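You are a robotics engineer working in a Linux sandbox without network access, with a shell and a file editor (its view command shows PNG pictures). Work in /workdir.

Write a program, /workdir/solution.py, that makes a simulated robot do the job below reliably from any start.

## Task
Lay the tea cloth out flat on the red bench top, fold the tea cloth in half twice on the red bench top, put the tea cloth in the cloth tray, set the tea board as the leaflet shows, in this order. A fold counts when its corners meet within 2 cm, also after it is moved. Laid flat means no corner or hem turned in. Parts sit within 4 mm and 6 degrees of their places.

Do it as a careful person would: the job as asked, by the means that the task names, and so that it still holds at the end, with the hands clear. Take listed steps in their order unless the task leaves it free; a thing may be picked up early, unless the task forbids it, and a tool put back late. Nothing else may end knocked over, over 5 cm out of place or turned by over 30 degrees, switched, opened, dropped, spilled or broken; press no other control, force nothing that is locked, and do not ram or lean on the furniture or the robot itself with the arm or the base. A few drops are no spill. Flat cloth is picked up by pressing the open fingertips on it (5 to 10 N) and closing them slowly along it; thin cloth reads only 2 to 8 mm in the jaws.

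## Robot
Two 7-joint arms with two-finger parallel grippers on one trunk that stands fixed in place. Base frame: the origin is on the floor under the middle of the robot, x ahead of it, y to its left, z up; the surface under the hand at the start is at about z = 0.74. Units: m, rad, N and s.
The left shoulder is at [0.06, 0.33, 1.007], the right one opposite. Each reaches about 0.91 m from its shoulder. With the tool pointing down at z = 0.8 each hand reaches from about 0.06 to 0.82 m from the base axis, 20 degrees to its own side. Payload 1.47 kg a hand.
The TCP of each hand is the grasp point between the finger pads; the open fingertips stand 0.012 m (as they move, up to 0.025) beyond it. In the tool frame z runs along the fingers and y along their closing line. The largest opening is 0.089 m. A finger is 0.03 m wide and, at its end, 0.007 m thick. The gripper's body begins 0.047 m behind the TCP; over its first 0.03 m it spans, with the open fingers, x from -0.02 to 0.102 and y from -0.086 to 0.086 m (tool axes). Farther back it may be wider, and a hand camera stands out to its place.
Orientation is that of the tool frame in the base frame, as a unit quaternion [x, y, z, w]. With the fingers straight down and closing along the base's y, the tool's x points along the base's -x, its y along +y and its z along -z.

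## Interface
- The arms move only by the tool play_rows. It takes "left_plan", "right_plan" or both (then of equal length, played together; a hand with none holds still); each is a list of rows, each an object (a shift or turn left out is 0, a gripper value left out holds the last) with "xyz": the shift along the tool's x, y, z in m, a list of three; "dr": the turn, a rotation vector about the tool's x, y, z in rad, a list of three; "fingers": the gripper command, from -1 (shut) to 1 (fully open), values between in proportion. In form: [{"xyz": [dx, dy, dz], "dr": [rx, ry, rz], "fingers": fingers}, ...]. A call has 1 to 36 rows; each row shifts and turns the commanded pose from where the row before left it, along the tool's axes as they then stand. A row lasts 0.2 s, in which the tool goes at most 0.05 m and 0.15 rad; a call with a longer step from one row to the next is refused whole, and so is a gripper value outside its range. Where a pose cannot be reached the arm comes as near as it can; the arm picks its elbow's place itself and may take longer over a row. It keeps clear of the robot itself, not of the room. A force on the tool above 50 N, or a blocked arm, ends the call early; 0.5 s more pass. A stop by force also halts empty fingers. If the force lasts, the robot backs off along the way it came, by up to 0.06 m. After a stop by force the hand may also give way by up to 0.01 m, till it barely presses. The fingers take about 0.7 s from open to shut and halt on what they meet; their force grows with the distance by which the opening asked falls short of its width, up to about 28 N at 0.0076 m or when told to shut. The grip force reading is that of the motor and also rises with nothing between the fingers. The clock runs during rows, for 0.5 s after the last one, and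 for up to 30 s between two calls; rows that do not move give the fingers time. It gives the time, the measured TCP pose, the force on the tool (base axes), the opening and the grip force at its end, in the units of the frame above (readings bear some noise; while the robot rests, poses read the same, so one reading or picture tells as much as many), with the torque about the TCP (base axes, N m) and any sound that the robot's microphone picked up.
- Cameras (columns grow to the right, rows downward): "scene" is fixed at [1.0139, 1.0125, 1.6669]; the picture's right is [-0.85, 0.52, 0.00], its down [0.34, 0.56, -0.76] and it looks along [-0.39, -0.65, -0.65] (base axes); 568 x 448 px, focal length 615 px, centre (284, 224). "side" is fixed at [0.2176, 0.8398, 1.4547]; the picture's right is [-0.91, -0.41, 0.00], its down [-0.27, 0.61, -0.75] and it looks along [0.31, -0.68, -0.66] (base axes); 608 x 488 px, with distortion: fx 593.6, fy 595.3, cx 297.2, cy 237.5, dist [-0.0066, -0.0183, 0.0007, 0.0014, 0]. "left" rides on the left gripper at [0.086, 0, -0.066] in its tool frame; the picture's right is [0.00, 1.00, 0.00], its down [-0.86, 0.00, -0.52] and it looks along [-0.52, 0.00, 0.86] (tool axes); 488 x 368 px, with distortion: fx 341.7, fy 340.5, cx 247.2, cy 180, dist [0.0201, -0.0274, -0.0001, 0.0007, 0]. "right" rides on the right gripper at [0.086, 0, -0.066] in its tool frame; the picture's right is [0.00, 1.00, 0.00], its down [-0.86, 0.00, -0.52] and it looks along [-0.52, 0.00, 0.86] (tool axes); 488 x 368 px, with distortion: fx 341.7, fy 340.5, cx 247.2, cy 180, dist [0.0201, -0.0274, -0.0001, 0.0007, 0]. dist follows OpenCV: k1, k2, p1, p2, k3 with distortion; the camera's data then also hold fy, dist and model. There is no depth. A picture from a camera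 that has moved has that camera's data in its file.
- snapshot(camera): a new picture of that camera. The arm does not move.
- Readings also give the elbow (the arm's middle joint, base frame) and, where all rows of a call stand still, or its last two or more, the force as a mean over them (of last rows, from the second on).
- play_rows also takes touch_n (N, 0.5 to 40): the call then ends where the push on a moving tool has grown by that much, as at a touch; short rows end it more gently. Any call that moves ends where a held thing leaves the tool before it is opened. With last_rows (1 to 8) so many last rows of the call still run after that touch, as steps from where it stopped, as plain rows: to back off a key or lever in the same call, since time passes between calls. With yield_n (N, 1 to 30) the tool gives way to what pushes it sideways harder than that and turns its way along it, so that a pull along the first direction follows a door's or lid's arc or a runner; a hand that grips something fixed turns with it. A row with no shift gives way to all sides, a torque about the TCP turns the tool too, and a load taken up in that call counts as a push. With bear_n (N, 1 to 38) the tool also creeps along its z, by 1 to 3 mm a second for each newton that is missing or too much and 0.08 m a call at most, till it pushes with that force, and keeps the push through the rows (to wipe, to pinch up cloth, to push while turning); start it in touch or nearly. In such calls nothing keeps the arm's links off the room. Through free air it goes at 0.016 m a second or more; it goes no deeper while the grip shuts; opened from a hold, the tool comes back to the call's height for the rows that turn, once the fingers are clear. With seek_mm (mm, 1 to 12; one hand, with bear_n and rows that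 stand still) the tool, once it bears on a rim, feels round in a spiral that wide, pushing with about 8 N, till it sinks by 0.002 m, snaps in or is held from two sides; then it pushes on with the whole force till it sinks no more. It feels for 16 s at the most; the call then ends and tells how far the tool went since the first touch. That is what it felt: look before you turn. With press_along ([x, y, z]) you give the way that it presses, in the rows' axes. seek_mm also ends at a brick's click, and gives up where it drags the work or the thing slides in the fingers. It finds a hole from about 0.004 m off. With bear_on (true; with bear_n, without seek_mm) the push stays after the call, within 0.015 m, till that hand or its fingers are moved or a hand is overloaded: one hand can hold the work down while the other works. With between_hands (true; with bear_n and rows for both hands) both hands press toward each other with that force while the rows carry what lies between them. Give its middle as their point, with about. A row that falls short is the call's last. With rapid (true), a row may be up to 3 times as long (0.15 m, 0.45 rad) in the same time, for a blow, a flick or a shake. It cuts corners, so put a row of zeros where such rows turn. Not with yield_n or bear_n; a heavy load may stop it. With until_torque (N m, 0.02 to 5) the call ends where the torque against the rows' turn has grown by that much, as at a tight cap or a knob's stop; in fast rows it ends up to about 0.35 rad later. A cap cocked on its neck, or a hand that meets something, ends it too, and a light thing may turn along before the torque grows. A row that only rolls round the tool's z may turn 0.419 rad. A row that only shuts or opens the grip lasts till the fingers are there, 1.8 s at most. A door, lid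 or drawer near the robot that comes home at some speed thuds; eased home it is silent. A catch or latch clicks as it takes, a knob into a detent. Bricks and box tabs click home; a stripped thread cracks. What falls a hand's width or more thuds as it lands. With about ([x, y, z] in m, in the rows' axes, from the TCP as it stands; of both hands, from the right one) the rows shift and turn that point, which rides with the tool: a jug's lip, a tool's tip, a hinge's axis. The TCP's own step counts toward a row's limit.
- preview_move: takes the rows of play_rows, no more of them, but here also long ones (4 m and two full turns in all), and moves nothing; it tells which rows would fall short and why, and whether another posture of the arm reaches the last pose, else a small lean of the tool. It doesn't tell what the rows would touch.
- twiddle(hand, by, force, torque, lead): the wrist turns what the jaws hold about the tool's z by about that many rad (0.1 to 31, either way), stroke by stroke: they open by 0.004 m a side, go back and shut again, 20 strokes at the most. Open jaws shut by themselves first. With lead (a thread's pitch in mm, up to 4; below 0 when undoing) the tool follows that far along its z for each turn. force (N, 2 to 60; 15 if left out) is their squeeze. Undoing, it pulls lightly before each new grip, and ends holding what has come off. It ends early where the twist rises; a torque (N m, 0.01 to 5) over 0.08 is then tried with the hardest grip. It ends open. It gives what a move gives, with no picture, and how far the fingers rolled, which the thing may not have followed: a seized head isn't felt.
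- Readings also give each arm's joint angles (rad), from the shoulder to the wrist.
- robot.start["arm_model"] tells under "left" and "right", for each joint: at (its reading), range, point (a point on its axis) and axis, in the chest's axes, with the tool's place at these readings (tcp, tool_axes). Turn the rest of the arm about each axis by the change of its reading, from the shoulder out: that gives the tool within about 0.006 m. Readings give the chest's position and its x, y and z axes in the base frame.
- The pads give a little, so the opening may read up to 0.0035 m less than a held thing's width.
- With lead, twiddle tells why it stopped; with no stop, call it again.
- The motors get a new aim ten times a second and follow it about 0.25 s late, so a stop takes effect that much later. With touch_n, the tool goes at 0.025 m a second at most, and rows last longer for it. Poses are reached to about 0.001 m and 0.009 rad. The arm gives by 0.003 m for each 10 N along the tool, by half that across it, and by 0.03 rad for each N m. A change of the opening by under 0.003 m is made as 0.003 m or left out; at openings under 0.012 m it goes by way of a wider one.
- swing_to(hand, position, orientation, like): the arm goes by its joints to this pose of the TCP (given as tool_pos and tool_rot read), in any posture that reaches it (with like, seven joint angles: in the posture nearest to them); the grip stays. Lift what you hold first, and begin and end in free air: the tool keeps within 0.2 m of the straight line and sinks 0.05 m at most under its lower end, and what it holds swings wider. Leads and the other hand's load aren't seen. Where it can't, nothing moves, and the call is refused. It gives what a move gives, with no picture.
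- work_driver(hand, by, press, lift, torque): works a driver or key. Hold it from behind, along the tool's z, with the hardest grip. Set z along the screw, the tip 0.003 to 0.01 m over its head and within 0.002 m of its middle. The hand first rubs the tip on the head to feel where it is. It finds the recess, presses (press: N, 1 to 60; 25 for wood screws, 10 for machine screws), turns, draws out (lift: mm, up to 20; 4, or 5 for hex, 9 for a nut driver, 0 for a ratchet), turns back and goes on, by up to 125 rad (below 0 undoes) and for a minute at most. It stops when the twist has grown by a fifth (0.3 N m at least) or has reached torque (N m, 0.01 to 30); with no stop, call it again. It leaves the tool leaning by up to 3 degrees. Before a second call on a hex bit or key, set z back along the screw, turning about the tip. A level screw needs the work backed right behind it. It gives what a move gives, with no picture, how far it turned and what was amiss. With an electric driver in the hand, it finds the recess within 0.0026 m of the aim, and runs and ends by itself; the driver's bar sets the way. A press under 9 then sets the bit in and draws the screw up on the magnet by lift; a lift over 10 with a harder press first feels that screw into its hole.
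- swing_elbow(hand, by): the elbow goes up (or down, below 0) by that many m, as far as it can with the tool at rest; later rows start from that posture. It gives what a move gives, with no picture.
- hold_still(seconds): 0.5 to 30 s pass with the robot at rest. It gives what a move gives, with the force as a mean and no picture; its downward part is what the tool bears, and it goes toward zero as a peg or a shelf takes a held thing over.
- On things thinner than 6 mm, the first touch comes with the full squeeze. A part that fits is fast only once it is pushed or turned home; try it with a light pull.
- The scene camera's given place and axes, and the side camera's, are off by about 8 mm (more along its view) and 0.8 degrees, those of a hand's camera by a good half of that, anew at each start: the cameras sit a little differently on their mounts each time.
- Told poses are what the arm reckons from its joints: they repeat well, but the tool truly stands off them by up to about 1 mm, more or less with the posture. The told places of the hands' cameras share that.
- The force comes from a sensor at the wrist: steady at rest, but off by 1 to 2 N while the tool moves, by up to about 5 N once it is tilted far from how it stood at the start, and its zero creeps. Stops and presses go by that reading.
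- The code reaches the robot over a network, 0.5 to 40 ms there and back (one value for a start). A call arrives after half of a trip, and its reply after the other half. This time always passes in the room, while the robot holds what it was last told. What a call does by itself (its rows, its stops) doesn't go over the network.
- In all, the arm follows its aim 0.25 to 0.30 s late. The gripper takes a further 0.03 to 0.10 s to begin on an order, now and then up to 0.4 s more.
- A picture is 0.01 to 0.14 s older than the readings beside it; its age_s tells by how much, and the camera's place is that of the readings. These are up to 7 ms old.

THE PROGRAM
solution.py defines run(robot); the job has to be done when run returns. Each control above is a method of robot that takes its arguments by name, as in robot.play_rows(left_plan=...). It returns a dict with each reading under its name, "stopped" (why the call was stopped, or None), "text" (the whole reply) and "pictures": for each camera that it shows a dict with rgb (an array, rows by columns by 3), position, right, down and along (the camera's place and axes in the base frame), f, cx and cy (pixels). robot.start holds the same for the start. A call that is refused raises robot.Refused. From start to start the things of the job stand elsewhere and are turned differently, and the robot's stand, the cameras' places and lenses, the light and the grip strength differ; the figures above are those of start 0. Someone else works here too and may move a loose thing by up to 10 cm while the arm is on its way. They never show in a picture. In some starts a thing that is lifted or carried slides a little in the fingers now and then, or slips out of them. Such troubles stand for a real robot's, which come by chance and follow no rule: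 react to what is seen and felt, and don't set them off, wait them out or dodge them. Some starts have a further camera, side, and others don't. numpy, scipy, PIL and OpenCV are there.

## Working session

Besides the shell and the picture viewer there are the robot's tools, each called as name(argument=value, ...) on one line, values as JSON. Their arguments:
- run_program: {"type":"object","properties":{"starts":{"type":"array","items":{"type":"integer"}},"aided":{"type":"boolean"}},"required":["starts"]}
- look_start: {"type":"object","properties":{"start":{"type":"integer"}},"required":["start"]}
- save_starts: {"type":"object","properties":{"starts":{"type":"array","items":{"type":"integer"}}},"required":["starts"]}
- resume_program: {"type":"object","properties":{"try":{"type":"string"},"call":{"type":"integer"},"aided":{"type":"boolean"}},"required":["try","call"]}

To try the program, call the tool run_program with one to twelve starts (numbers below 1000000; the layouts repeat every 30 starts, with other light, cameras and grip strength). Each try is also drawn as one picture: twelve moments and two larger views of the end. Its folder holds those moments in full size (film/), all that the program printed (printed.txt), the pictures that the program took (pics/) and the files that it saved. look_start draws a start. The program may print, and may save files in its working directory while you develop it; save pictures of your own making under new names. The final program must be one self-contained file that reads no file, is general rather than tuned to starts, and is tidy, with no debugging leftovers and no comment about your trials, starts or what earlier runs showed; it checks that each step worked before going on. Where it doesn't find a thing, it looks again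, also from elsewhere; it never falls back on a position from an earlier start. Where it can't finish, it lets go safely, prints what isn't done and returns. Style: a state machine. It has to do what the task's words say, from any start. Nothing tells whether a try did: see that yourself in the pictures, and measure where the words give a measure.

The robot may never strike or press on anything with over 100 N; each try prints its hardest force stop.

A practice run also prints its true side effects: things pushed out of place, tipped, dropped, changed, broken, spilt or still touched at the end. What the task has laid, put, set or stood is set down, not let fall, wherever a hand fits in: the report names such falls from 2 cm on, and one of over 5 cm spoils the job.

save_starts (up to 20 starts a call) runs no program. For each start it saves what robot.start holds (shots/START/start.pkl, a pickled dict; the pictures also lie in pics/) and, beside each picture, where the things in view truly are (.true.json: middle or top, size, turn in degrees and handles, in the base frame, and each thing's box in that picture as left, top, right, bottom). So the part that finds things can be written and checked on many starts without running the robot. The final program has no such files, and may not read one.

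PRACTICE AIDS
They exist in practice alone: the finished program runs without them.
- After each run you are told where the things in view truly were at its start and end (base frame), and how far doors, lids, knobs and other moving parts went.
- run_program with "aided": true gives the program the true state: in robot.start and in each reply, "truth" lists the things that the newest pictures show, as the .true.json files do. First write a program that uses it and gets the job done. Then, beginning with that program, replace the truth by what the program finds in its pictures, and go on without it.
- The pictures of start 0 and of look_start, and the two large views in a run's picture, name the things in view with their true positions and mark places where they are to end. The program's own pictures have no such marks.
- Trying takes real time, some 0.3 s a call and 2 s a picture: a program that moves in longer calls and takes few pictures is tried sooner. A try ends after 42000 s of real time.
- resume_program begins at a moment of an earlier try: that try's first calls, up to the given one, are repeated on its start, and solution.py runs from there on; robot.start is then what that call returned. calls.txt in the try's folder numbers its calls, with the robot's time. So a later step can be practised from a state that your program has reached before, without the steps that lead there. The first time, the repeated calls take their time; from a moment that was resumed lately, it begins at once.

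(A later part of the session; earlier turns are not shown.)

```bash
cd /workdir; cat dev/m_parts.py; cat dev/fl.sh dev/seq.sh dev/pics.sh dev/names.py
```

```text
# The place of a part on the board: its recess, the level of its foot, and that of the rim it passes.
Seat = namedtuple("Seat", "kind recess base rim")
SEATS = (Seat(POT, 0, 0.012, BOARD_TOP), Seat(STRAINER, 0, 0.0375, 0.074), Seat(LID, 0, 0.07, 0.0825),
         Seat(CADDY, 1, 0.012, BOARD_TOP), *(Seat(CUP, recess, 0.012, BOARD_TOP) for recess in (2, 3, 4, 5)))
LEANS = (0, 0.15, -0.15, 0.3, -0.3, 0.45, -0.45, 0.6)


def grip_pose(kind, at, base, yaw, lean):
    """The pose that holds an upright part. The hand leans about its closing line, away from the camera's side."""
    height = base + kind.grip + tip_length(kind.width) * np.cos(lean) + 0.013 * abs(np.sin(lean)) * (kind.height - kind.grip < 0.015)
    pose = np.r_[above(at, height), yaw, -lean * heading(yaw)]
    pose[:2] -= np.clip(height - base - kind.height + 0.004, 0, None) * np.tan(lean) * -heading(yaw)
    return pose


def in_reach(hand, pose):
    return 0.18 < wrist_distance(hand, pose) < 0.636 and abs(twist(hand, pose, pose[3])) < 2.45


class Parts:
    """Moves the parts of the tea set."""

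    def __init__(self, arms, bench):
        self.arms, self.bench = arms, bench

    def best_pose(self, hand, poses, width, skip):
        """The cost and the pose of the best of those poses that are in reach and have room."""
        other = {OTHER[hand]: self.arms.rest[OTHER[hand]]}
        poses = [pose for pose in poses if in_reach(hand, pose) and arm_gap({hand: pose, **other}) > 0.03]
        if not poses:
            return np.inf, None
        gaps = self.bench.gaps(poses, width, skip)
        strain = np.array([abs(twist(hand, pose, pose[3])) for pose in poses])
        costs = np.where(gaps > 0.001, 100 * np.maximum(0.018 - gaps, 0) + 0.05 * strain + np.maximum(strain - 2, 0), np.inf)
        return costs.min(), poses[np.argmin(costs)]

    def holding(self, hand, part, at, base, lean, play):
        """The best pose to hold a part at a place, with the jaws wider than it by some play."""
        poses = [grip_pose(part.kind, at, base, easy_yaw(hand, at) + turn, lean) for turn in np.linspace(-2.4, 2.4, 25)]
        return self.best_pose(hand, poses, part.kind.width + play, [part])

    def plan(self, hand, part, at, base, play):
        """The cost, lean and both end poses of a carry."""
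        best = (np.inf, 0, None, None)
        for lean in LEANS:
            if 2 * abs(lean) < best[0]:
                (first, start), (second, end) = (self.holding(hand, part, *place, lean, room)
                                                 for place, room in (((part.at, part.base), 0.02), ((at, base), play)))
                best = min(best, (first + second + 2 * abs(lean), lean, start, end), key=lambda option: option[0])
        return best

    def route(self, hand, end, shape, margin, floor, skip=(), lean=None):
        """The lowest short way to a pose that clears all things. With a lean, it keeps a part upright."""
        start = self.arms.pose(hand)
        ends = np.array([start, end])
        ends[:, 3] = [twist(hand, pose, pose[3]) for pose in ends]
        middle, length = ends[:, :2].mean(0), norm(ends[1, :2] - ends[0, :2])
        side = across(unit(ends[1, :2] - ends[0, :2]))
        share = np.linspace(0, 1, 4 + int(length / 0.015))[:, None]
        best = (np.inf, None)
        for bow in sorted(np.arange(-0.3, 0.31, 0.03), key=abs):
            for skew in (1, 0.5, 2):
                poses = ends[0] + share * (ends[1] - ends[0])
                poses[:, :2] += bow * side * np.sin(PI * share ** skew)
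                cost = norm(np.diff(poses[:, :2], axis=0)).sum()
                if cost >= best[0] or abs(bow) > length:
                    continue
                poses[:, 3] += [easy_yaw(hand, pose) for pose in poses]
                if lean is not None:
                    poses[:, 4:] = [-lean * heading(yaw) for yaw in poses[:, 3]]
                    poses[:, 2] = floor
                centres = placed(poses, shape)
                distances, heights = self.bench.surroundings(centres, skip)
                room = shape[:, 3:] + margin * (heights < 0.125)
                over = (shape[:, 3:] + max(margin, 0.01)) * np.sqrt(np.maximum(1 - (distances.clip(0) / room) ** 2, 0))
                lifts = np.where(distances < room, BENCH_Z + heights + over - centres[..., 2:], 0)
                lifts = ndimage.maximum_filter1d(lifts.max((1, 2)).clip(0), 3)
                poses[:, 2] += lifts
                cost += 15 * lifts.max() + 15 * lifts.mean() + 5 * np.maximum(0.33 - reach(hand, poses), 0).mean()
                cost += 2 * np.mean(self.bench.inset(poses) < 0.03) * (lean is not None)
                if cost < best[0] and all(in_reach(hand, pose) for pose in poses[1:-1:2]):
                    best = (cost, poses)
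        if best[1] is None:
            raise Trouble("the %s hand has no free way" % hand)
        return best[1]

    def retire(self, hand):
        arms = self.arms
        if norm(arms.pose(hand)[:3] - arms.rest[hand][:3]) > 0.03:
            arms.move({hand: [*self.route(hand, arms.rest[hand], hand_shape(OPEN), 0.02, 0)[2:-1:2], arms.rest[hand]]})
        arms.park([hand])

    def travel(self, hand, pose, width):
        """Takes an empty hand to a pose, with the other one out of the way."""
        self.retire(OTHER[hand])
        self.arms.move({hand: [*self.route(hand, pose, hand_shape(OPEN), 0.02, 0)[2:-1:2], pose]}, width=width)

    def inspect(self, hand, at, base, yaw):
        """Looks at a place from near by. Returns the parts that show."""
        options = [(abs(turn) + 10 * (distance - 0.2), view_pose(above(at, base + 0.04), distance, yaw + turn, 0.35, hand))
                   for distance in (0.2, 0.26, 0.34) for turn in np.arange(-2.4, 2.5, 0.6)]
        for _, pose in sorted(options, key=lambda option: option[0]):
            if in_reach(hand, pose) and self.bench.gaps([pose], OPEN)[0] > 0.03:
                self.travel(hand, pose, OPEN)
                return find_parts(self.arms.view(hand), base)
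        raise Trouble("the %s hand cannot look at a part" % hand)

    def locate(self, hand, part, yaw):
        """Finds the place of a part anew from near by, if need be from several sides."""
        for turn in (0, 1.2, -1.2, 0):
            seen = [other.at for other in self.inspect(hand, part.at, part.base, yaw + turn)
                    if other.kind is part.kind and norm(other.at - part.at) < 0.03]
            if seen:
                moved, part.at = norm(seen[0] - part.at), seen[0]
                if moved < 0.015:
                    return
        raise Trouble("the %s is not where it was" % part.kind.name)

    def take(self, hand, part, at, base, play):
        """Takes a part for a carry. Returns the lean and the pose at the carry's end."""
        arms, kind = self.arms, part.kind
        start = self.plan(hand, part, at, base, play)[2]
        self.locate(hand, part, easy_yaw(hand, part.at) if start is None else start[3])
        _, lean, start, end = self.plan(hand, part, at, base, play)
        if start is None:
            raise Trouble("the %s cannot be taken" % kind.name)
        dbg(part_error, arms, part, "seen lean %.2f twists %.1f %.1f" % (lean, twist(hand, start, start[3]), twist(hand, end, end[3])))
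        over = start + [0, 0, kind.height - kind.grip + 0.015, 0, 0, 0]
        self.travel(hand, over + [0, 0, 0.04, 0, 0, 0], kind.width + 0.02)
        if arms.move({hand: [over, start]}, step=0.005, touch_n=6):
            arms.shift([hand], [0, 0, 0.07], rapid=False)
            raise Trouble("the hand met something over the " + kind.name)
        arms.grip([hand], 0)
        if abs(arms.width(hand) - kind.width + 0.001) > 0.005:
            dbg(log, "width", arms.width(hand))
            self.let_go(hand, kind.width + 0.02)
            raise Trouble("the grip on the %s is not right" % kind.name)
        return lean, end

    def let_go(self, hand, width):
        self.arms.grip([hand], width)
        self.arms.shift([hand], [0, 0, 0.05], step=0.025, rapid=False)

    def carry(self, hand, part, lean, end, rim, skip=()):
        """Carries a part low over the bench till it hangs over the rim of its place."""
        arms, kind = self.arms, part.kind
        start = arms.pose(hand)
        shape = hand_shape(kind.width)
        bottom = above(part.at, part.base + 0.004) - start[:3] + np.c_[(kind.radius - 0.004) * FAN[::4], np.zeros(8)]
        shape = np.vstack([shape, np.c_[bottom @ rotation(start), np.full(8, 0.004)]])
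        floor = start[2] - part.base + 0.01
        margin = np.clip(self.bench.gaps([start, end], kind.width, [part, *skip]).min() - 0.004, 0.002, 0.01)
        poses = self.route(hand, end, shape, margin, floor, [part, *skip], lean)
        hover = np.r_[end[:2], floor + rim - 0.002, end[3:]]
        poses[-1, 2] = max(poses[-1, 2], hover[2])
        dbg(log, "   carry", len(poses), "top %.3f" % (poses[:, 2].max() - floor), "w", arms.width(hand), "lean", lean, "gap %.3f" % margin, poses[np.argmax(poses[:, 2])][:4], end[:4])
        arms.move({hand: [*poses, hover]}, step=0.02)

    def lower(self, hand, pose):
        """Lowers a part till it bears on something. Returns how far above the pose that is."""
        arms = self.arms
        for _ in range(2):
            arms.move({hand: np.r_[pose[:2], arms.pose(hand)[2] - 0.001, pose[3:]]}, step=0.005, touch_n=4)
        dbg(log, "   hover", (arms.pose(hand) - pose)[:2] * 1000)
        arms.move({hand: pose - [0, 0, 0.025, 0, 0, 0]}, step=0.003, touch_n=4)
        return arms.pose(hand)[2] - pose[2]

    @contextmanager
    def holding_on(self, hand, kind):
        """Lets go of a part after a carry; if that went wrong, it is first lowered where it hangs."""
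        try:
            yield
        except Trouble:
            dbg(log, "   CARRY FAILED", self.arms.width(hand), self.arms.pose(hand), self.arms.last["time"])
            if self.arms.width(hand) > kind.width - 0.008:
                self.arms.shift([hand], [0, 0, BENCH_Z + 0.02 - self.arms.pose(hand)[2]], step=0.004, touch_n=4)
            raise
        finally:
            self.let_go(hand, kind.width + 0.009)

    def relay(self, hand, part, at):
        """Stands a part at another place of the bench."""
        lean, end = self.take(hand, part, at, 0.0, 0.02)
        with self.holding_on(hand, part.kind):
            self.carry(hand, part, lean, end, 0.0)
            self.lower(hand, end)
        part.at, part.base = at, 0.0

    def seat(self, part, seat):
        """Sets a part into its place on the board, or else stands it back where it was."""
        arms, bench = self.arms, self.bench
        at = bench.place_of(seat)
        lean, end = self.take("left", part, at, seat.base, 0.008)
        start = arms.pose("left")
        with self.holding_on("left", part.kind):
            self.carry("left", part, lean, end, seat.rim)
            short = self.lower("left", end)
            dbg(log, "   SEAT", part.kind.name, "dz %.4f" % short, (arms.pose("left")[:2] - end[:2]) * 1000)
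            if short > 0.002:
                arms.play({"left": [{}] * 3}, bear_n=8, seek_mm=4, press_along=(rotation(end).T @ [0, 0, -1]).tolist())
                short = arms.pose("left")[2] - end[2]
                dbg(log, "   SEEK dz %.4f" % short, (arms.pose("left")[:2] - end[:2]) * 1000)
            if short > 0.002:
                arms.shift(["left"], [0, 0, seat.rim + 0.008 - seat.base], step=0.01)
                self.carry("left", Part(part.kind, at, seat.rim + 0.008), lean, start, 0.0, [part])
                self.lower("left", start)
        if not -0.007 < short <= 0.002:
            raise Trouble("the %s does not go into its place" % part.kind.name)
        part.at, part.base = at, seat.base
        bench.loose.remove(part)
        bench.seated[seat] = part

    def review_board(self):
        """Looks where the board is, whether the parts on it are in their places, and whether others stand on it."""
        bench = self.bench
        self.travel("left", bench.board_pose(0.36), OPEN)
        view = self.arms.view("left")
        bench.take_board(fit_board([view], bench.board, self.arms.mounts["left"], False)[0])
        dbg(save_board, self, view)
        for recess in {seat.recess for seat in bench.seated}:
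            seat = max((seat for seat in bench.seated if seat.recess == recess), key=lambda seat: seat.base)
            at = bench.place_of(seat)
            looks = chain([find_parts(view, seat.base)], (self.inspect("left", at, seat.base, easy_yaw("left", at) + turn) for turn in (0, 1.5, -1.5)))
            if not any(part.kind is seat.kind and norm(part.at - at) < 0.005 for parts in looks for part in parts):
                print("the %s is not in its place" % seat.kind.name)
                dbg(log, "NOT IN PLACE", seat.kind.name, seat.recess)
                del bench.seated[seat]
        return view

    def strays(self, view, seat):
        """The parts for a seat that stand on the board without having been set there."""
        bench = self.bench
        parts = [part for part in find_parts(view, seat.base) if norm(part.at - bench.place_of(seat)) < 0.008]
        parts += [part for part in find_parts(view, BOARD_TOP) if bench.board.distance(part.at) < 0
                  and all(norm(part.at - other.at) > 0.025 for other in parts + list(bench.seated.values()))]
        return [part for part in parts if part.kind is seat.kind]

    def move_aside(self, part, cost):
        """Stands a part at the free place with the least cost, by the hand that does it best, if one can."""
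        bench = self.bench
        places = MAP.points()[::4, ::4].reshape(-1, 2)
        places = places[bench.inset(places) > 0.05]
        distances, heights = bench.surroundings(places, [part])
        room = (distances - np.where(heights > 0.066, 0.05, 0)).min(-1)
        costs = np.where(room > 0.05, cost(places) + 5 * np.maximum(0.07 - room, 0), np.inf)
        best = (np.inf, None, None)
        for hand in HANDS:
            if any(np.isfinite(self.holding(hand, part, part.at, part.base, lean, 0.02)[0]) for lean in LEANS):
                own = np.where(abs(reach(hand, places) - 0.485) < 0.215, costs, np.inf)
                for index in np.argsort(own)[:120:8]:
                    if own[index] < best[0]:
                        effort = self.plan(hand, part, places[index], 0.0, 0.02)[0] + 20 * max(0.3 - reach(hand, part.at), 0)
                        best = min(best, (own[index] + effort, hand, places[index]), key=lambda option: option[0])
                        if np.isfinite(effort):
                            break
        if best[1] is None:
            return False
        dbg(log, "relay", part.kind.name, best[1], part.at, best[2])
        self.relay(best[1], part, best[2])
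        return True

    def bring_near(self, part, seat):
        """Stands a part elsewhere on the bench if it is on the board, where it may be tilted, or if the left
        hand cannot take it to its place. Returns whether it did."""
        if (not part.base and 0.28 < reach("left", part.at) < 0.7
                and np.isfinite(self.plan("left", part, self.bench.place_of(seat), seat.base, 0.008)[0])):
            return False
        if not self.move_aside(part, lambda places: norm(places - part.at) + 10 * np.maximum(abs(reach("left", places) - 0.48) - 0.14, 0)
                               + 10 * np.maximum(self.arms.rest["right"][1] + 0.33 - places[:, 1], 0) + (norm(places - part.at) < 0.05)):
            raise Trouble("the %s is out of reach" % part.kind.name)
        return True
#!/bin/bash
# fl.sh PREFIX... : short fold log
cd /workdir; for p in "$@"; do for d in runs/${p}_*; do echo "== $d"; sed -n '/^> fold/,/^> stow/p' $d/log.txt | grep -E 'side \||^shut|^chord|^flat|^held|^ *max2d|TROUBLE|true \(0.[23]|^carry' | sed 's/true.*//' | cut -c1-130; done; done
#!/bin/bash
# seq.sh PREFIX : compact state sequence of each run
cd /workdir; python3 - $1 <<'Q'
import sys,glob,re
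for d in sorted(glob.glob('runs/%s_*'%sys.argv[1])):
    out=[];wall=0;last=None
    for l in open(d+'/log.txt'):
        if l.startswith('>'):
            w=l.split(); wall=w[-1]; s=w[1]
            k={'judge':'','clear':'c','hang':'h','take_up':'UP','open_kite':'K','lay_anew':'A','smooth':'S','draw_hem':'D','slide_heap':'sl','tow':'t','sweep':'W','turn_over':'TURN','set_board':'b','wake':''}.get(s,s)
            if k: out.append(k+('@'+w[3] if s in('fold','stow','turn_over') else ''))
            last=s
        elif l.startswith('TROUBLE'): out.append('!'+('' if 'let_go' in l else '('+' '.join(l.split()[2:5])+')'))
        elif last=='judge' and ' sides ' in l:
            m=re.search(r'(o\d+) .*area +([\d.]+).*true \(?([\w.]+)',l); out.append('[%s %s]'%(m[1],m[3]))
        elif 'max2d' in l and l.startswith('   '): out.append('<'+l.split()[1]+'>')
        elif l.startswith('zone'): out.append(l.strip()[4:].split('parts')[0])
    print(d[-3:],'wall',wall,' '.join(out).replace('c c','cc').replace('c c','cc').replace('h h','hh').replace('h h','hh'))
Q
#!/bin/bash
# pics.sh cols scale RUN:first-last ... : montage of o*.png
cd /workdir; python3 - "$@" <<'Q'
import sys,glob,os,numpy as np; sys.path.insert(0,'/workdir/dev'); from mont import mont
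cols=int(sys.argv[1]); F=[];L=[]
for a in sys.argv[3:]:
    r,n=a.split(':'); p,s=r.split('.'); d=glob.glob('runs/%s_start%s*'%(p,s))[0]; N=[]
    for x in n.split(','):
        x=[int(y) for y in x.split('-')]; N+=range(x[0],x[-1]+1)
    for k in N:
        f=d+'/o%02d.png'%k
        if os.path.exists(f): F.append(f); L.append('%s o%d'%(s,k))
mont(F,'view/a.png',cols,float(sys.argv[2]),L)
Q
import ast,sys,builtins
src=open('/workdir/solution.py').read(); t=ast.parse(src)
defs=set(dir(builtins))
for n in ast.walk(t):
    if isinstance(n,(ast.FunctionDef,ast.ClassDef)): defs.add(n.name)
    if isinstance(n,ast.Name) and isinstance(n.ctx,ast.Store): defs.add(n.id)
    if isinstance(n,ast.arg): defs.add(n.arg)
    if isinstance(n,(ast.Import,ast.ImportFrom)): defs|={(a.asname or a.name).split('.')[0] for a in n.names}
    if isinstance(n,ast.ExceptHandler) and n.name: defs.add(n.name)
u={(n.id) for n in ast.walk(t) if isinstance(n,ast.Name) and n.id not in defs}
if u: print('undefined',u)
```

```bash
cd /workdir; dev/seq.sh 100 | cut -c1-700; grep -h -B1 -A0 -E "TROUBLE|SHORT|CARRY FAILED" runs/100_*/log.txt | grep -E "TROUBLE|SHORT|CARRY" | cut -c1-220
```

```text
301 wall 2865  [.48 .  ] near .275 far .795  ccccc !(caddy cannot be) survey cc !(grip on the) survey ccc [o1 0.24] sl [o2 0.28] D [o3 0.45] D [o4 0.46] A [o5 0.74] t [o6 0.96] S [o7 0.9] t [o8 0.93] t [o9 0.94] W [o10 0.92] S [o11 0.91] t [o12 0.94] W [o13 0.81] S [o14 0.92] TURN@505 [o15 0.83] S [o16 0.81] S [o17 0.84] t [o18 0.86] t [o19 0.85] W [o20 0.84] t [o21 0.85] W [o22 0.84] sl [o23 0.84] TURN@684 [o24 0.81] S [o25 0.83] S [o26 0.84] t [o27 0.85] S [o28 0.84] S [o29 0.82] t [o30 0.83] t [o31 0.84] W
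305 wall 2009  [.48 .  ] near .27 far .79  cccccccc shift_heap survey cc [o2 0.22] D [o3 0.29] D [o4 0.39] D [o5 0.46] D [o6 0.53] D [o7 0.55] D [o8 0.59] t [o9 0.63] t [o10 0.71] t [o11 0.75] t [o12 0.75] A [o13 0.86] S [o14 0.85] t [o15 0.88] t [o16 0.94] S [o17 0.88] t [o18 0.92] t [o19 0.94] W [o20 0.53] sl [o21 0.67] t [o22 0.81] S [o23 0.85] S [o24 0.87] t
307 wall 4110  [ .525 -.01 ] near .325 far .775  cccccc shift_heap survey c shift_heap survey cc shift_heap survey c [o4 0.28] sl [o5 0.28] sl [o6 0.28] D [o7 0.42] D !(left hand fell) ! [o8 0.31] D [o9 0.39] A [o10 0.8] S [o11 0.76] t [o12 0.76] A [o13 0.74] t [o14 0.73] t [o15 0.75] D [o16 0.75] UP h K !(move was stopped:) [o18 0.42] D [o19 0.53] D [o20 0.54] D [o21 0.68] t [o22 0.72] t [o23 0.72] t [o24 0.72] D [o25 0.62] A [o26 0.66] UP h !(tip of the) [o27 0.24] UP h K K K [o32 0.35] sl [o33 0.35] sl [o34 0.35] A [o35 0.41] D [o36 0.4] A [o37 0.47] D [o38 0.46] A [o39 0.43] D [o40 0.43] D
311 wall 2111  [ .53  -.055] near .33 far .8  cccccccc shift_heap survey cc [o2 0.27] sl [o3 0.27] sl [o4 0.27] D [o5 0.41] A [o6 0.73] t [o7 0.84] S [o8 0.94] S [o9 0.97] S [o10 0.99] S [o11 0.99] fold@391 <13> stow@435 <13> judge_tray <8> survey b b b b b b b b b b b
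319 wall 3097  [ .525 -.08 ] near .325 far .9  cccccccc [o1 0.28] sl [o2 0.28] sl [o3 0.28] sl [o4 0.28] D [o5 0.28] D [o6 0.28] D [o7 0.28] UP hhh K [o10 0.74] t [o11 0.77] t [o12 0.79] t [o13 0.79] t [o14 0.79] D [o15 0.66] A [o16 0.94] S [o17 0.99] fold@439 <14> stow@482 <14> judge_tray <13> survey b b b b !(caddy does not) survey b b b b b b
322 wall 2843  [.48  .035] near .27 far .835  cccccccc [o1 0.24] sl [o2 0.27] D [o3 0.51] A [o4 0.88] S [o5 0.91] S [o6 1.0] S [o7 0.99] t [o8 0.99] S [o9 0.95] t [o10 0.97] W [o11 1.0] t [o12 1.0] W [o13 0.95] TURN@419 [o14 0.78] t [o15 0.79] A [o16 0.84] S [o17 0.92] S [o18 1.0] S [o19 1.0] t [o20 1.0] S [o21 1.0] t [o22 1.0] W [o23 1.0] t [o24 0.99] W [o25 0.93] TURN@668 [o26 0.83] S [o27 0.84] t [o28 0.83] t [o29 0.83] W [o30 0.84] S [o31 0.85] t [o32 0.85] W !(left hand fell)
323 wall 2146  [ .455 -.05 ] near .22 far .675  cccccccc [o1 0.24] sl [o2 0.26] D [o3 0.53] A [o4 0.9] S [o5 0.99] S [o6 1.0] fold@275 <50> stow@319 <50> judge_tray <54> survey b b b !(move was stopped:) survey b b b b !(caddy does not) survey b b b b b b b
324 wall 3098  [.48 .06] near .275 far .76  ccccc [o1 0.25] D [o2 0.43] A [o3 0.66] t [o4 0.79] t [o5 0.88] S [o6 0.91] t [o7 0.93] S [o8 0.91] t [o9 0.92] t [o10 0.95] W [o11 0.89] S [o12 0.92] t [o13 0.93] W !(move was stopped:) [o14 0.41] sl [o15 0.44] D [o16 0.41] D [o17 0.34] A [o18 0.58] D [o19 0.58] A [o20 0.91] S [o21 0.97] S [o22 0.98] S [o23 0.98] fold@557 <32> stow@601 <32> judge_tray <25> survey b b b b b b b b b b b b
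325 wall 3212  [.475 .005] near .27 far .74  cccccc !(grip on the) survey cc [o1 0.23] sl [o2 0.27] D [o3 0.48] A [o4 0.77] t [o5 0.92] S [o6 0.99] S [o7 0.99] fold@324 !(short side was) [o12 0.29] sl [o13 0.31] D [o14 0.38] D [o15 0.33] sl [o16 0.35] D [o17 0.38] A [o18 0.34] D [o19 0.4] A [o20 0.81] S [o21 0.95] S [o22 0.95] S [o23 0.98] t [o24 0.96] t [o25 0.96] W [o26 0.36] sl [o27 0.66] t [o28 0.7] t [o29 0.84] S [o30 0.84] t [o31 0.86] t [o32 0.86] W [o33 0.95] S [o34 0.99] S [o35 0.99] t [o36 0.93] sl [o37 0.97] S
326 wall 3708  [ .48  -.095] near .275 far .72  ccccccccc [o1 0.19] sl [o2 0.23] D [o3 0.41] A [o4 0.7] t [o5 0.87] S [o6 0.92] S [o7 0.99] fold@308 !(short side was) [o12 0.29] sl [o13 0.33] D [o14 0.38] D [o15 0.38] D [o16 0.38] D [o17 0.36] UP hhhhh K K K K !(cloth does not) [o23 0.29] sl [o24 0.29] D [o25 0.47] D !(left hand fell) [o26 0.45] D [o27 0.44] D [o28 0.51] D [o29 0.5] A [o30 0.76] t [o31 0.92] S [o32 0.9] t [o33 0.91] t [o34 0.93] W [o35 0.7] t
327 wall 2519  [ .43  -.015] near .23 far .655  cccccccc [o1 0.28] sl [o2 0.39] A [o3 0.37] D [o4 0.6] A [o5 0.83] S [o6 0.92] S [o7 0.92] S [o8 0.9] t [o9 0.91] t [o10 0.98] S [o11 0.92] S [o12 0.99] fold@395 <13> stow@438 <13> judge_tray <12> survey b !(pot does not) survey b b b b b b b b b b b b b
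328 wall 2367  [.485 .005] near .28500000000000003 far .74  ccc !(move was stopped:) survey cccccc [o1 0.25] sl [o2 0.28] D [o3 0.5] A [o4 0.89] S [o5 0.96] S [o6 0.98] S [o7 1.0] fold@357 <10> stow@402 <10> judge_tray <6> survey b b !(pot does not) survey b b b b b b !(move was stopped:) survey b b b b b b b b b
TROUBLE the caddy cannot be taken [.42  .583 1.082] [.539 .098 .884] call 125
TROUBLE the grip on the cup is not right [.421 .58  1.079] [ .431 -.111  .832] call 189
SHORT left [ .415  .127  .772 -2.071  .    -.01 ] [ .416  .112  .767 -2.094  .014 -.036] [-.002 .239 .515 2.47 -.213 .443 1.738]
TROUBLE the left hand fell short [.416 .112 .767] [ .416 -.135  .768] call 323
SHORT left [ .416  .105  .9   -2.112  .015 -.051] [ .414  .126  .894 -2.112  .015 -.051] [-.073 -.154 .571 2.416 .166 .824 1.412]
TROUBLE in let_go the left hand fell short
TROUBLE a move was stopped: stopped in row 19 (left hand): the arm was blocked (arm near the other arm); the commanded pose is now the measured one [.397 .038 .794] [ .401 -.059  .793] call 523
TROUBLE no tip of the hanging cloth shows [.483 .198 .994] [ .521 -.012  1.235] call 676
TROUBLE the caddy does not go into its place [.381 .782 .852] [ .49  -.408  1.08 ] call 624
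SHORT left [ .565  .213  .89  -.872 -.041 -.023] [ .576  .23   .896 -.872 -.041 -.023] [-2.025 -.531 2.046 1.861 .552 1.127 2.075]
TROUBLE the left hand fell short [.576 .23  .896] [ .303 -.019  .886] call 818
   CARRY FAILED .0015 [ .511  .04   .808  2.57  -.002 -.001] 760.3
TROUBLE a move was stopped: stopped in row 10 (left hand): the held thing left the tool; the commanded pose is now the measured one [.511 .039 .857] [ .49  -.409  1.08 ] call 429
TROUBLE the caddy does not go into its place [ .565 -.014  .854] [ .488 -.405  1.079] call 556
TROUBLE a move was stopped: stopped in row 5 (right hand): the force on the tool passed its limit at 73 N (the readings are from after the stop); the commanded pose is now the measured one [.388 .214 .936] [ .532 -.205  
TROUBLE the grip on the pot is not right [ .352 -.067  .846] [ .489 -.549  1.08 ] call 151
TROUBLE the short side was not taken whole [ .446 -.037  .813] [ .424 -.177  .774] call 367
TROUBLE the short side was not taken whole [ .448 -.137  .814] [ .428 -.277  .774] call 351
TROUBLE the cloth does not open from this corner [ .412 -.064  1.136] [ .347 -.321  .769] call 642
SHORT left [ .59   .042  .77  -1.571 -.    -.01 ] [ .587  .026  .767 -1.576  .007 -.035] [.063 .791 .555 1.632 -.487 .84 2.372]
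TROUBLE the left hand fell short [.587 .026 .767] [ .589 -.215  .768] call 687
TROUBLE the pot does not go into its place [ .28  -.303  .849] [ .49  -.455  1.08 ] call 525
   CARRY FAILED .0 [ .402 -.252  .795 -2.917 -.004  .004] 136.3
TROUBLE a move was stopped: stopped in row 6 (right hand): the held thing left the tool; the commanded pose is now the measured one [.42  .58  1.081] [ .401 -.251  .844] call 102
TROUBLE the pot does not go into its place [ .455 -.142  .858] [ .49  -.55   1.079] call 507
   CARRY FAILED .0 [ .412  .499  .831 -2.69  -.001  .006] 1188.4
TROUBLE a move was stopped: stopped in row 9 (left hand): the held thing left the tool; the commanded pose is now the measured one [.411 .499 .882] [ .491 -.549  1.081] call 665
```

```bash
cd /workdir; for s in 319 323 327 328; do echo == $s; grep -B7 -A6 -E "does not go into" runs/100_start$s*/log.txt | cut -c1-200; done
```

```text
== 319
> set_board call 596 t 1163.7 wall 2730
   carry 21 top .022 w .0436 lean 0 gap .010 [.392 .731 .832 4.022] [.471 .54  .811 3.613]
   hover [ .053 -.072]
   SEAT caddy dz .0095 [.253 .028]
   SEEK dz .0030 [5.353 3.828]
   carry 21 top .022 w .0432 lean 0 gap .010 [.476 .536 .83  3.596] [ .381  .782  .799 -2.187]
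   hover [ 1.1 -.2]
TROUBLE the caddy does not go into its place [.381 .782 .852] [ .49  -.408  1.08 ] call 624
> survey call 627 t 1230.5 wall 2816
straighten right [.792 .035 .541] [.3   .141 1.139]
survey 5 3
> set_board call 660 t 1269.5 wall 2856
   carry 20 top .022 w .0432 lean 0 gap .010 [.378 .736 .831 4.048] [.468 .54  .811 3.617]
   hover [ .571 -.007]
== 323
> set_board call 525 t 914.4 wall 1712
   carry 45 top .022 w .0435 lean 0 gap .010 [.431 .533 .831 3.643] [.384 .578 .811 3.794]
   hover [ .119 -.101]
   SEAT caddy dz .0050 [.519 .099]
   SEEK dz .0054 [-4.281 -1.501]
   carry 45 top .022 w .0431 lean 0 gap .010 [.38  .576 .836 3.806] [ .566 -.015  .799  2.545]
   hover [-.5  .2]
TROUBLE the caddy does not go into its place [ .565 -.014  .854] [ .488 -.405  1.079] call 556
> survey call 559 t 988.5 wall 1794
straighten right [ .459 -.175 -.579] [ .489 -.409  1.08 ]
survey 5 3
> set_board call 592 t 1026.9 wall 1835
   carry 45 top .022 w .0431 lean 0 gap .010 [.418 .545 .832 3.682] [.382 .578 .811 3.798]
   hover [ .128 -.197]
== 327
> set_board call 493 t 952.9 wall 1835
   carry 67 top .057 w .0576 lean 0 gap .007 [ .279 -.302  .863  .904] [.376 .651 .808 3.934]
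   hover [-.239 -.014]
   SEAT pot dz .0132 [-.039  .086]
   SEEK dz .0028 [2.761 .486]
   carry 67 top .054 w .0563 lean 0 gap .007 [ .282 -.288  .863  .932] [ .279 -.302  .797  .904]
   hover [.8 . ]
TROUBLE the pot does not go into its place [ .28  -.303  .849] [ .49  -.455  1.08 ] call 525
> survey call 528 t 1041.5 wall 1941
straighten right [.761 .024 .565] [.301 .14  1.139]
survey 8 0
> set_board call 561 t 1081.1 wall 1981
   carry 67 top .058 w .0563 lean 0 gap .010 [ .282 -.301  .863  .907] [.376 .649 .808 3.931]
   hover [.117 .075]
== 328
> set_board call 476 t 842.9 wall 1591
   carry 41 top .022 w .0568 lean 0 gap .010 [.45  .379 .828 3.267] [.407 .418 .808 3.389]
   hover [-.301  .017]
   SEAT pot dz .0088 [.099 .217]
   SEEK dz .0079 [-9.101 -1.383]
   carry 41 top .022 w .0564 lean 0 gap .010 [.393 .417 .831 3.423] [ .456 -.142  .796  2.268]
   hover [.6 .9]
TROUBLE the pot does not go into its place [ .455 -.142  .858] [ .49  -.55   1.079] call 507
> survey call 510 t 923.5 wall 1691
ELBOW 541 [-.142 -.503  1.141] [ .576 -1.232 -.738] [ .347 -.563  1.139]
ELBOW 542 [-.142 -.503  1.141] [ .576 -1.232 -.738] [ .347 -.563  1.139]
ELBOW 544 [ .088 -.526  1.23 ] [ 1.447 -.738 -1.407] [ .62  -.562  1.138]
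ELBOW 545 [ .088 -.526  1.23 ] [ 1.447 -.737 -1.407] [ .62  -.562  1.138]
ELBOW 547 [ .088 -.526  1.23 ] [ 1.447 -.737 -1.407] [ .62  -.562  1.138]
```

```bash
cd /workdir; for s in 301 325; do echo == $s; grep -B5 -A5 -E "cannot be taken|grip on the" runs/100_start$s*/log.txt | cut -c1-200; done; ls runs/100_start327*; cat runs/100_start327*/printed.txt; ls runs/100_start327*/*.txt
```

```text
== 301
relay pot left [.352 .041] [.48 .84]
   carry 57 top .025 w .0581 lean 0 gap .010 [.32  .267 .831 2.905] [.48  .84  .796 4.023]
   hover [.3 . ]
> clear call 121 t 191.8 wall 206
relay caddy right [.544 .117] [ .74 -.18]
TROUBLE the caddy cannot be taken [.42  .583 1.082] [.539 .098 .884] call 125
> survey call 128 t 206.6 wall 220
straighten left [-1.857 -.339  1.058] [.419 .58  1.079]
straighten right [ .264 -.124 -.517] [ .488 -.458  1.078]
survey 8 0
> clear call 162 t 246.8 wall 262
--
   carry 56 top .038 w .0441 lean .15 gap .002 [.393 .281 .848 1.927] [.4   .9   .799 4.175]
   hover [.5 .5]
> clear call 179 t 283.4 wall 300
relay cup right [ .429 -.114] [ .68 -.28]
width .0
TROUBLE the grip on the cup is not right [.421 .58  1.079] [ .431 -.111  .832] call 189
> survey call 192 t 308.0 wall 319
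straighten right [.724 .03  .606] [.3   .14  1.139]
survey 8 0
> clear call 225 t 346.9 wall 359
relay strainer right [.573 .028] [ .74 -.18]
== 325
   carry 40 top .022 w .0178 lean 0 gap .010 [.674 .175 .816 2.897] [.52  .5   .784 3.496]
   hover [-.3 -.1]
> clear call 142 t 210.6 wall 232
relay pot left [ .348 -.064] [.64 .54]
width .0
TROUBLE the grip on the pot is not right [ .352 -.067  .846] [ .489 -.549  1.08 ] call 151
> survey call 154 t 233.5 wall 250
straighten right [ 1.4   -.407 -1.614] [ .62  -.562  1.137]
survey 8 0
> clear call 193 t 283.0 wall 301
relay pot left [ .326 -.138] [.64 .54]
board00.pkl
board01.pkl
board02.pkl
board03.pkl
board04.pkl
board05.pkl
board06.pkl
board07.pkl
board08.pkl
calls.txt
film
film.png
log.txt
o01.png
o02.png
o03.png
o04.png
o05.png
o06.png
o07.png
o08.png
o09.png
o10.png
o11.png
o12.png
o13.png
o14.png
o15.png
o16.png
o17.png
o18.png
pics
printed.txt
sight01.pkl
sight02.pkl
sight03.pkl
sight04.pkl
sight05.pkl
sight06.pkl
sight07.pkl
sight08.pkl
sight09.pkl
sight10.pkl
sight11.pkl
sight12.pkl
sight13.pkl
sight15.pkl
sight16.pkl
sight17.pkl
sight18.pkl
solution.py
state0.0.pkl
state1041.5.pkl
state1081.1.pkl
state1130.2.pkl
state1163.7.pkl
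state1212.1.pkl
state123.4.pkl
state1245.2.pkl
state1301.7.pkl
state1334.3.pkl
state1378.6.pkl
state1410.1.pkl
state1441.4.pkl
state1473.6.pkl
state1507.8.pkl
state1553.5.pkl
state158.9.pkl
state189.5.pkl
state213.2.pkl
state254.0.pkl
state285.0.pkl
state288.0.pkl
state293.6.pkl
state317.6.pkl
state325.9.pkl
state370.4.pkl
state378.9.pkl
state405.1.pkl
state414.2.pkl
state453.6.pkl
state462.0.pkl
state506.7.pkl
state514.8.pkl
state559.0.pkl
state567.4.pkl
state609.6.pkl
state619.3.pkl
state635.9.pkl
state645.8.pkl
state668.0.pkl
state677.0.pkl
state68.8.pkl
state722.4.pkl
state731.4.pkl
state775.8.pkl
state783.5.pkl
state867.9.pkl
state906.2.pkl
state913.3.pkl
state94.3.pkl
state952.9.pkl
set_board: the pot does not go into its place
runs/100_start327/calls.txt
runs/100_start327/log.txt
runs/100_start327/printed.txt
```

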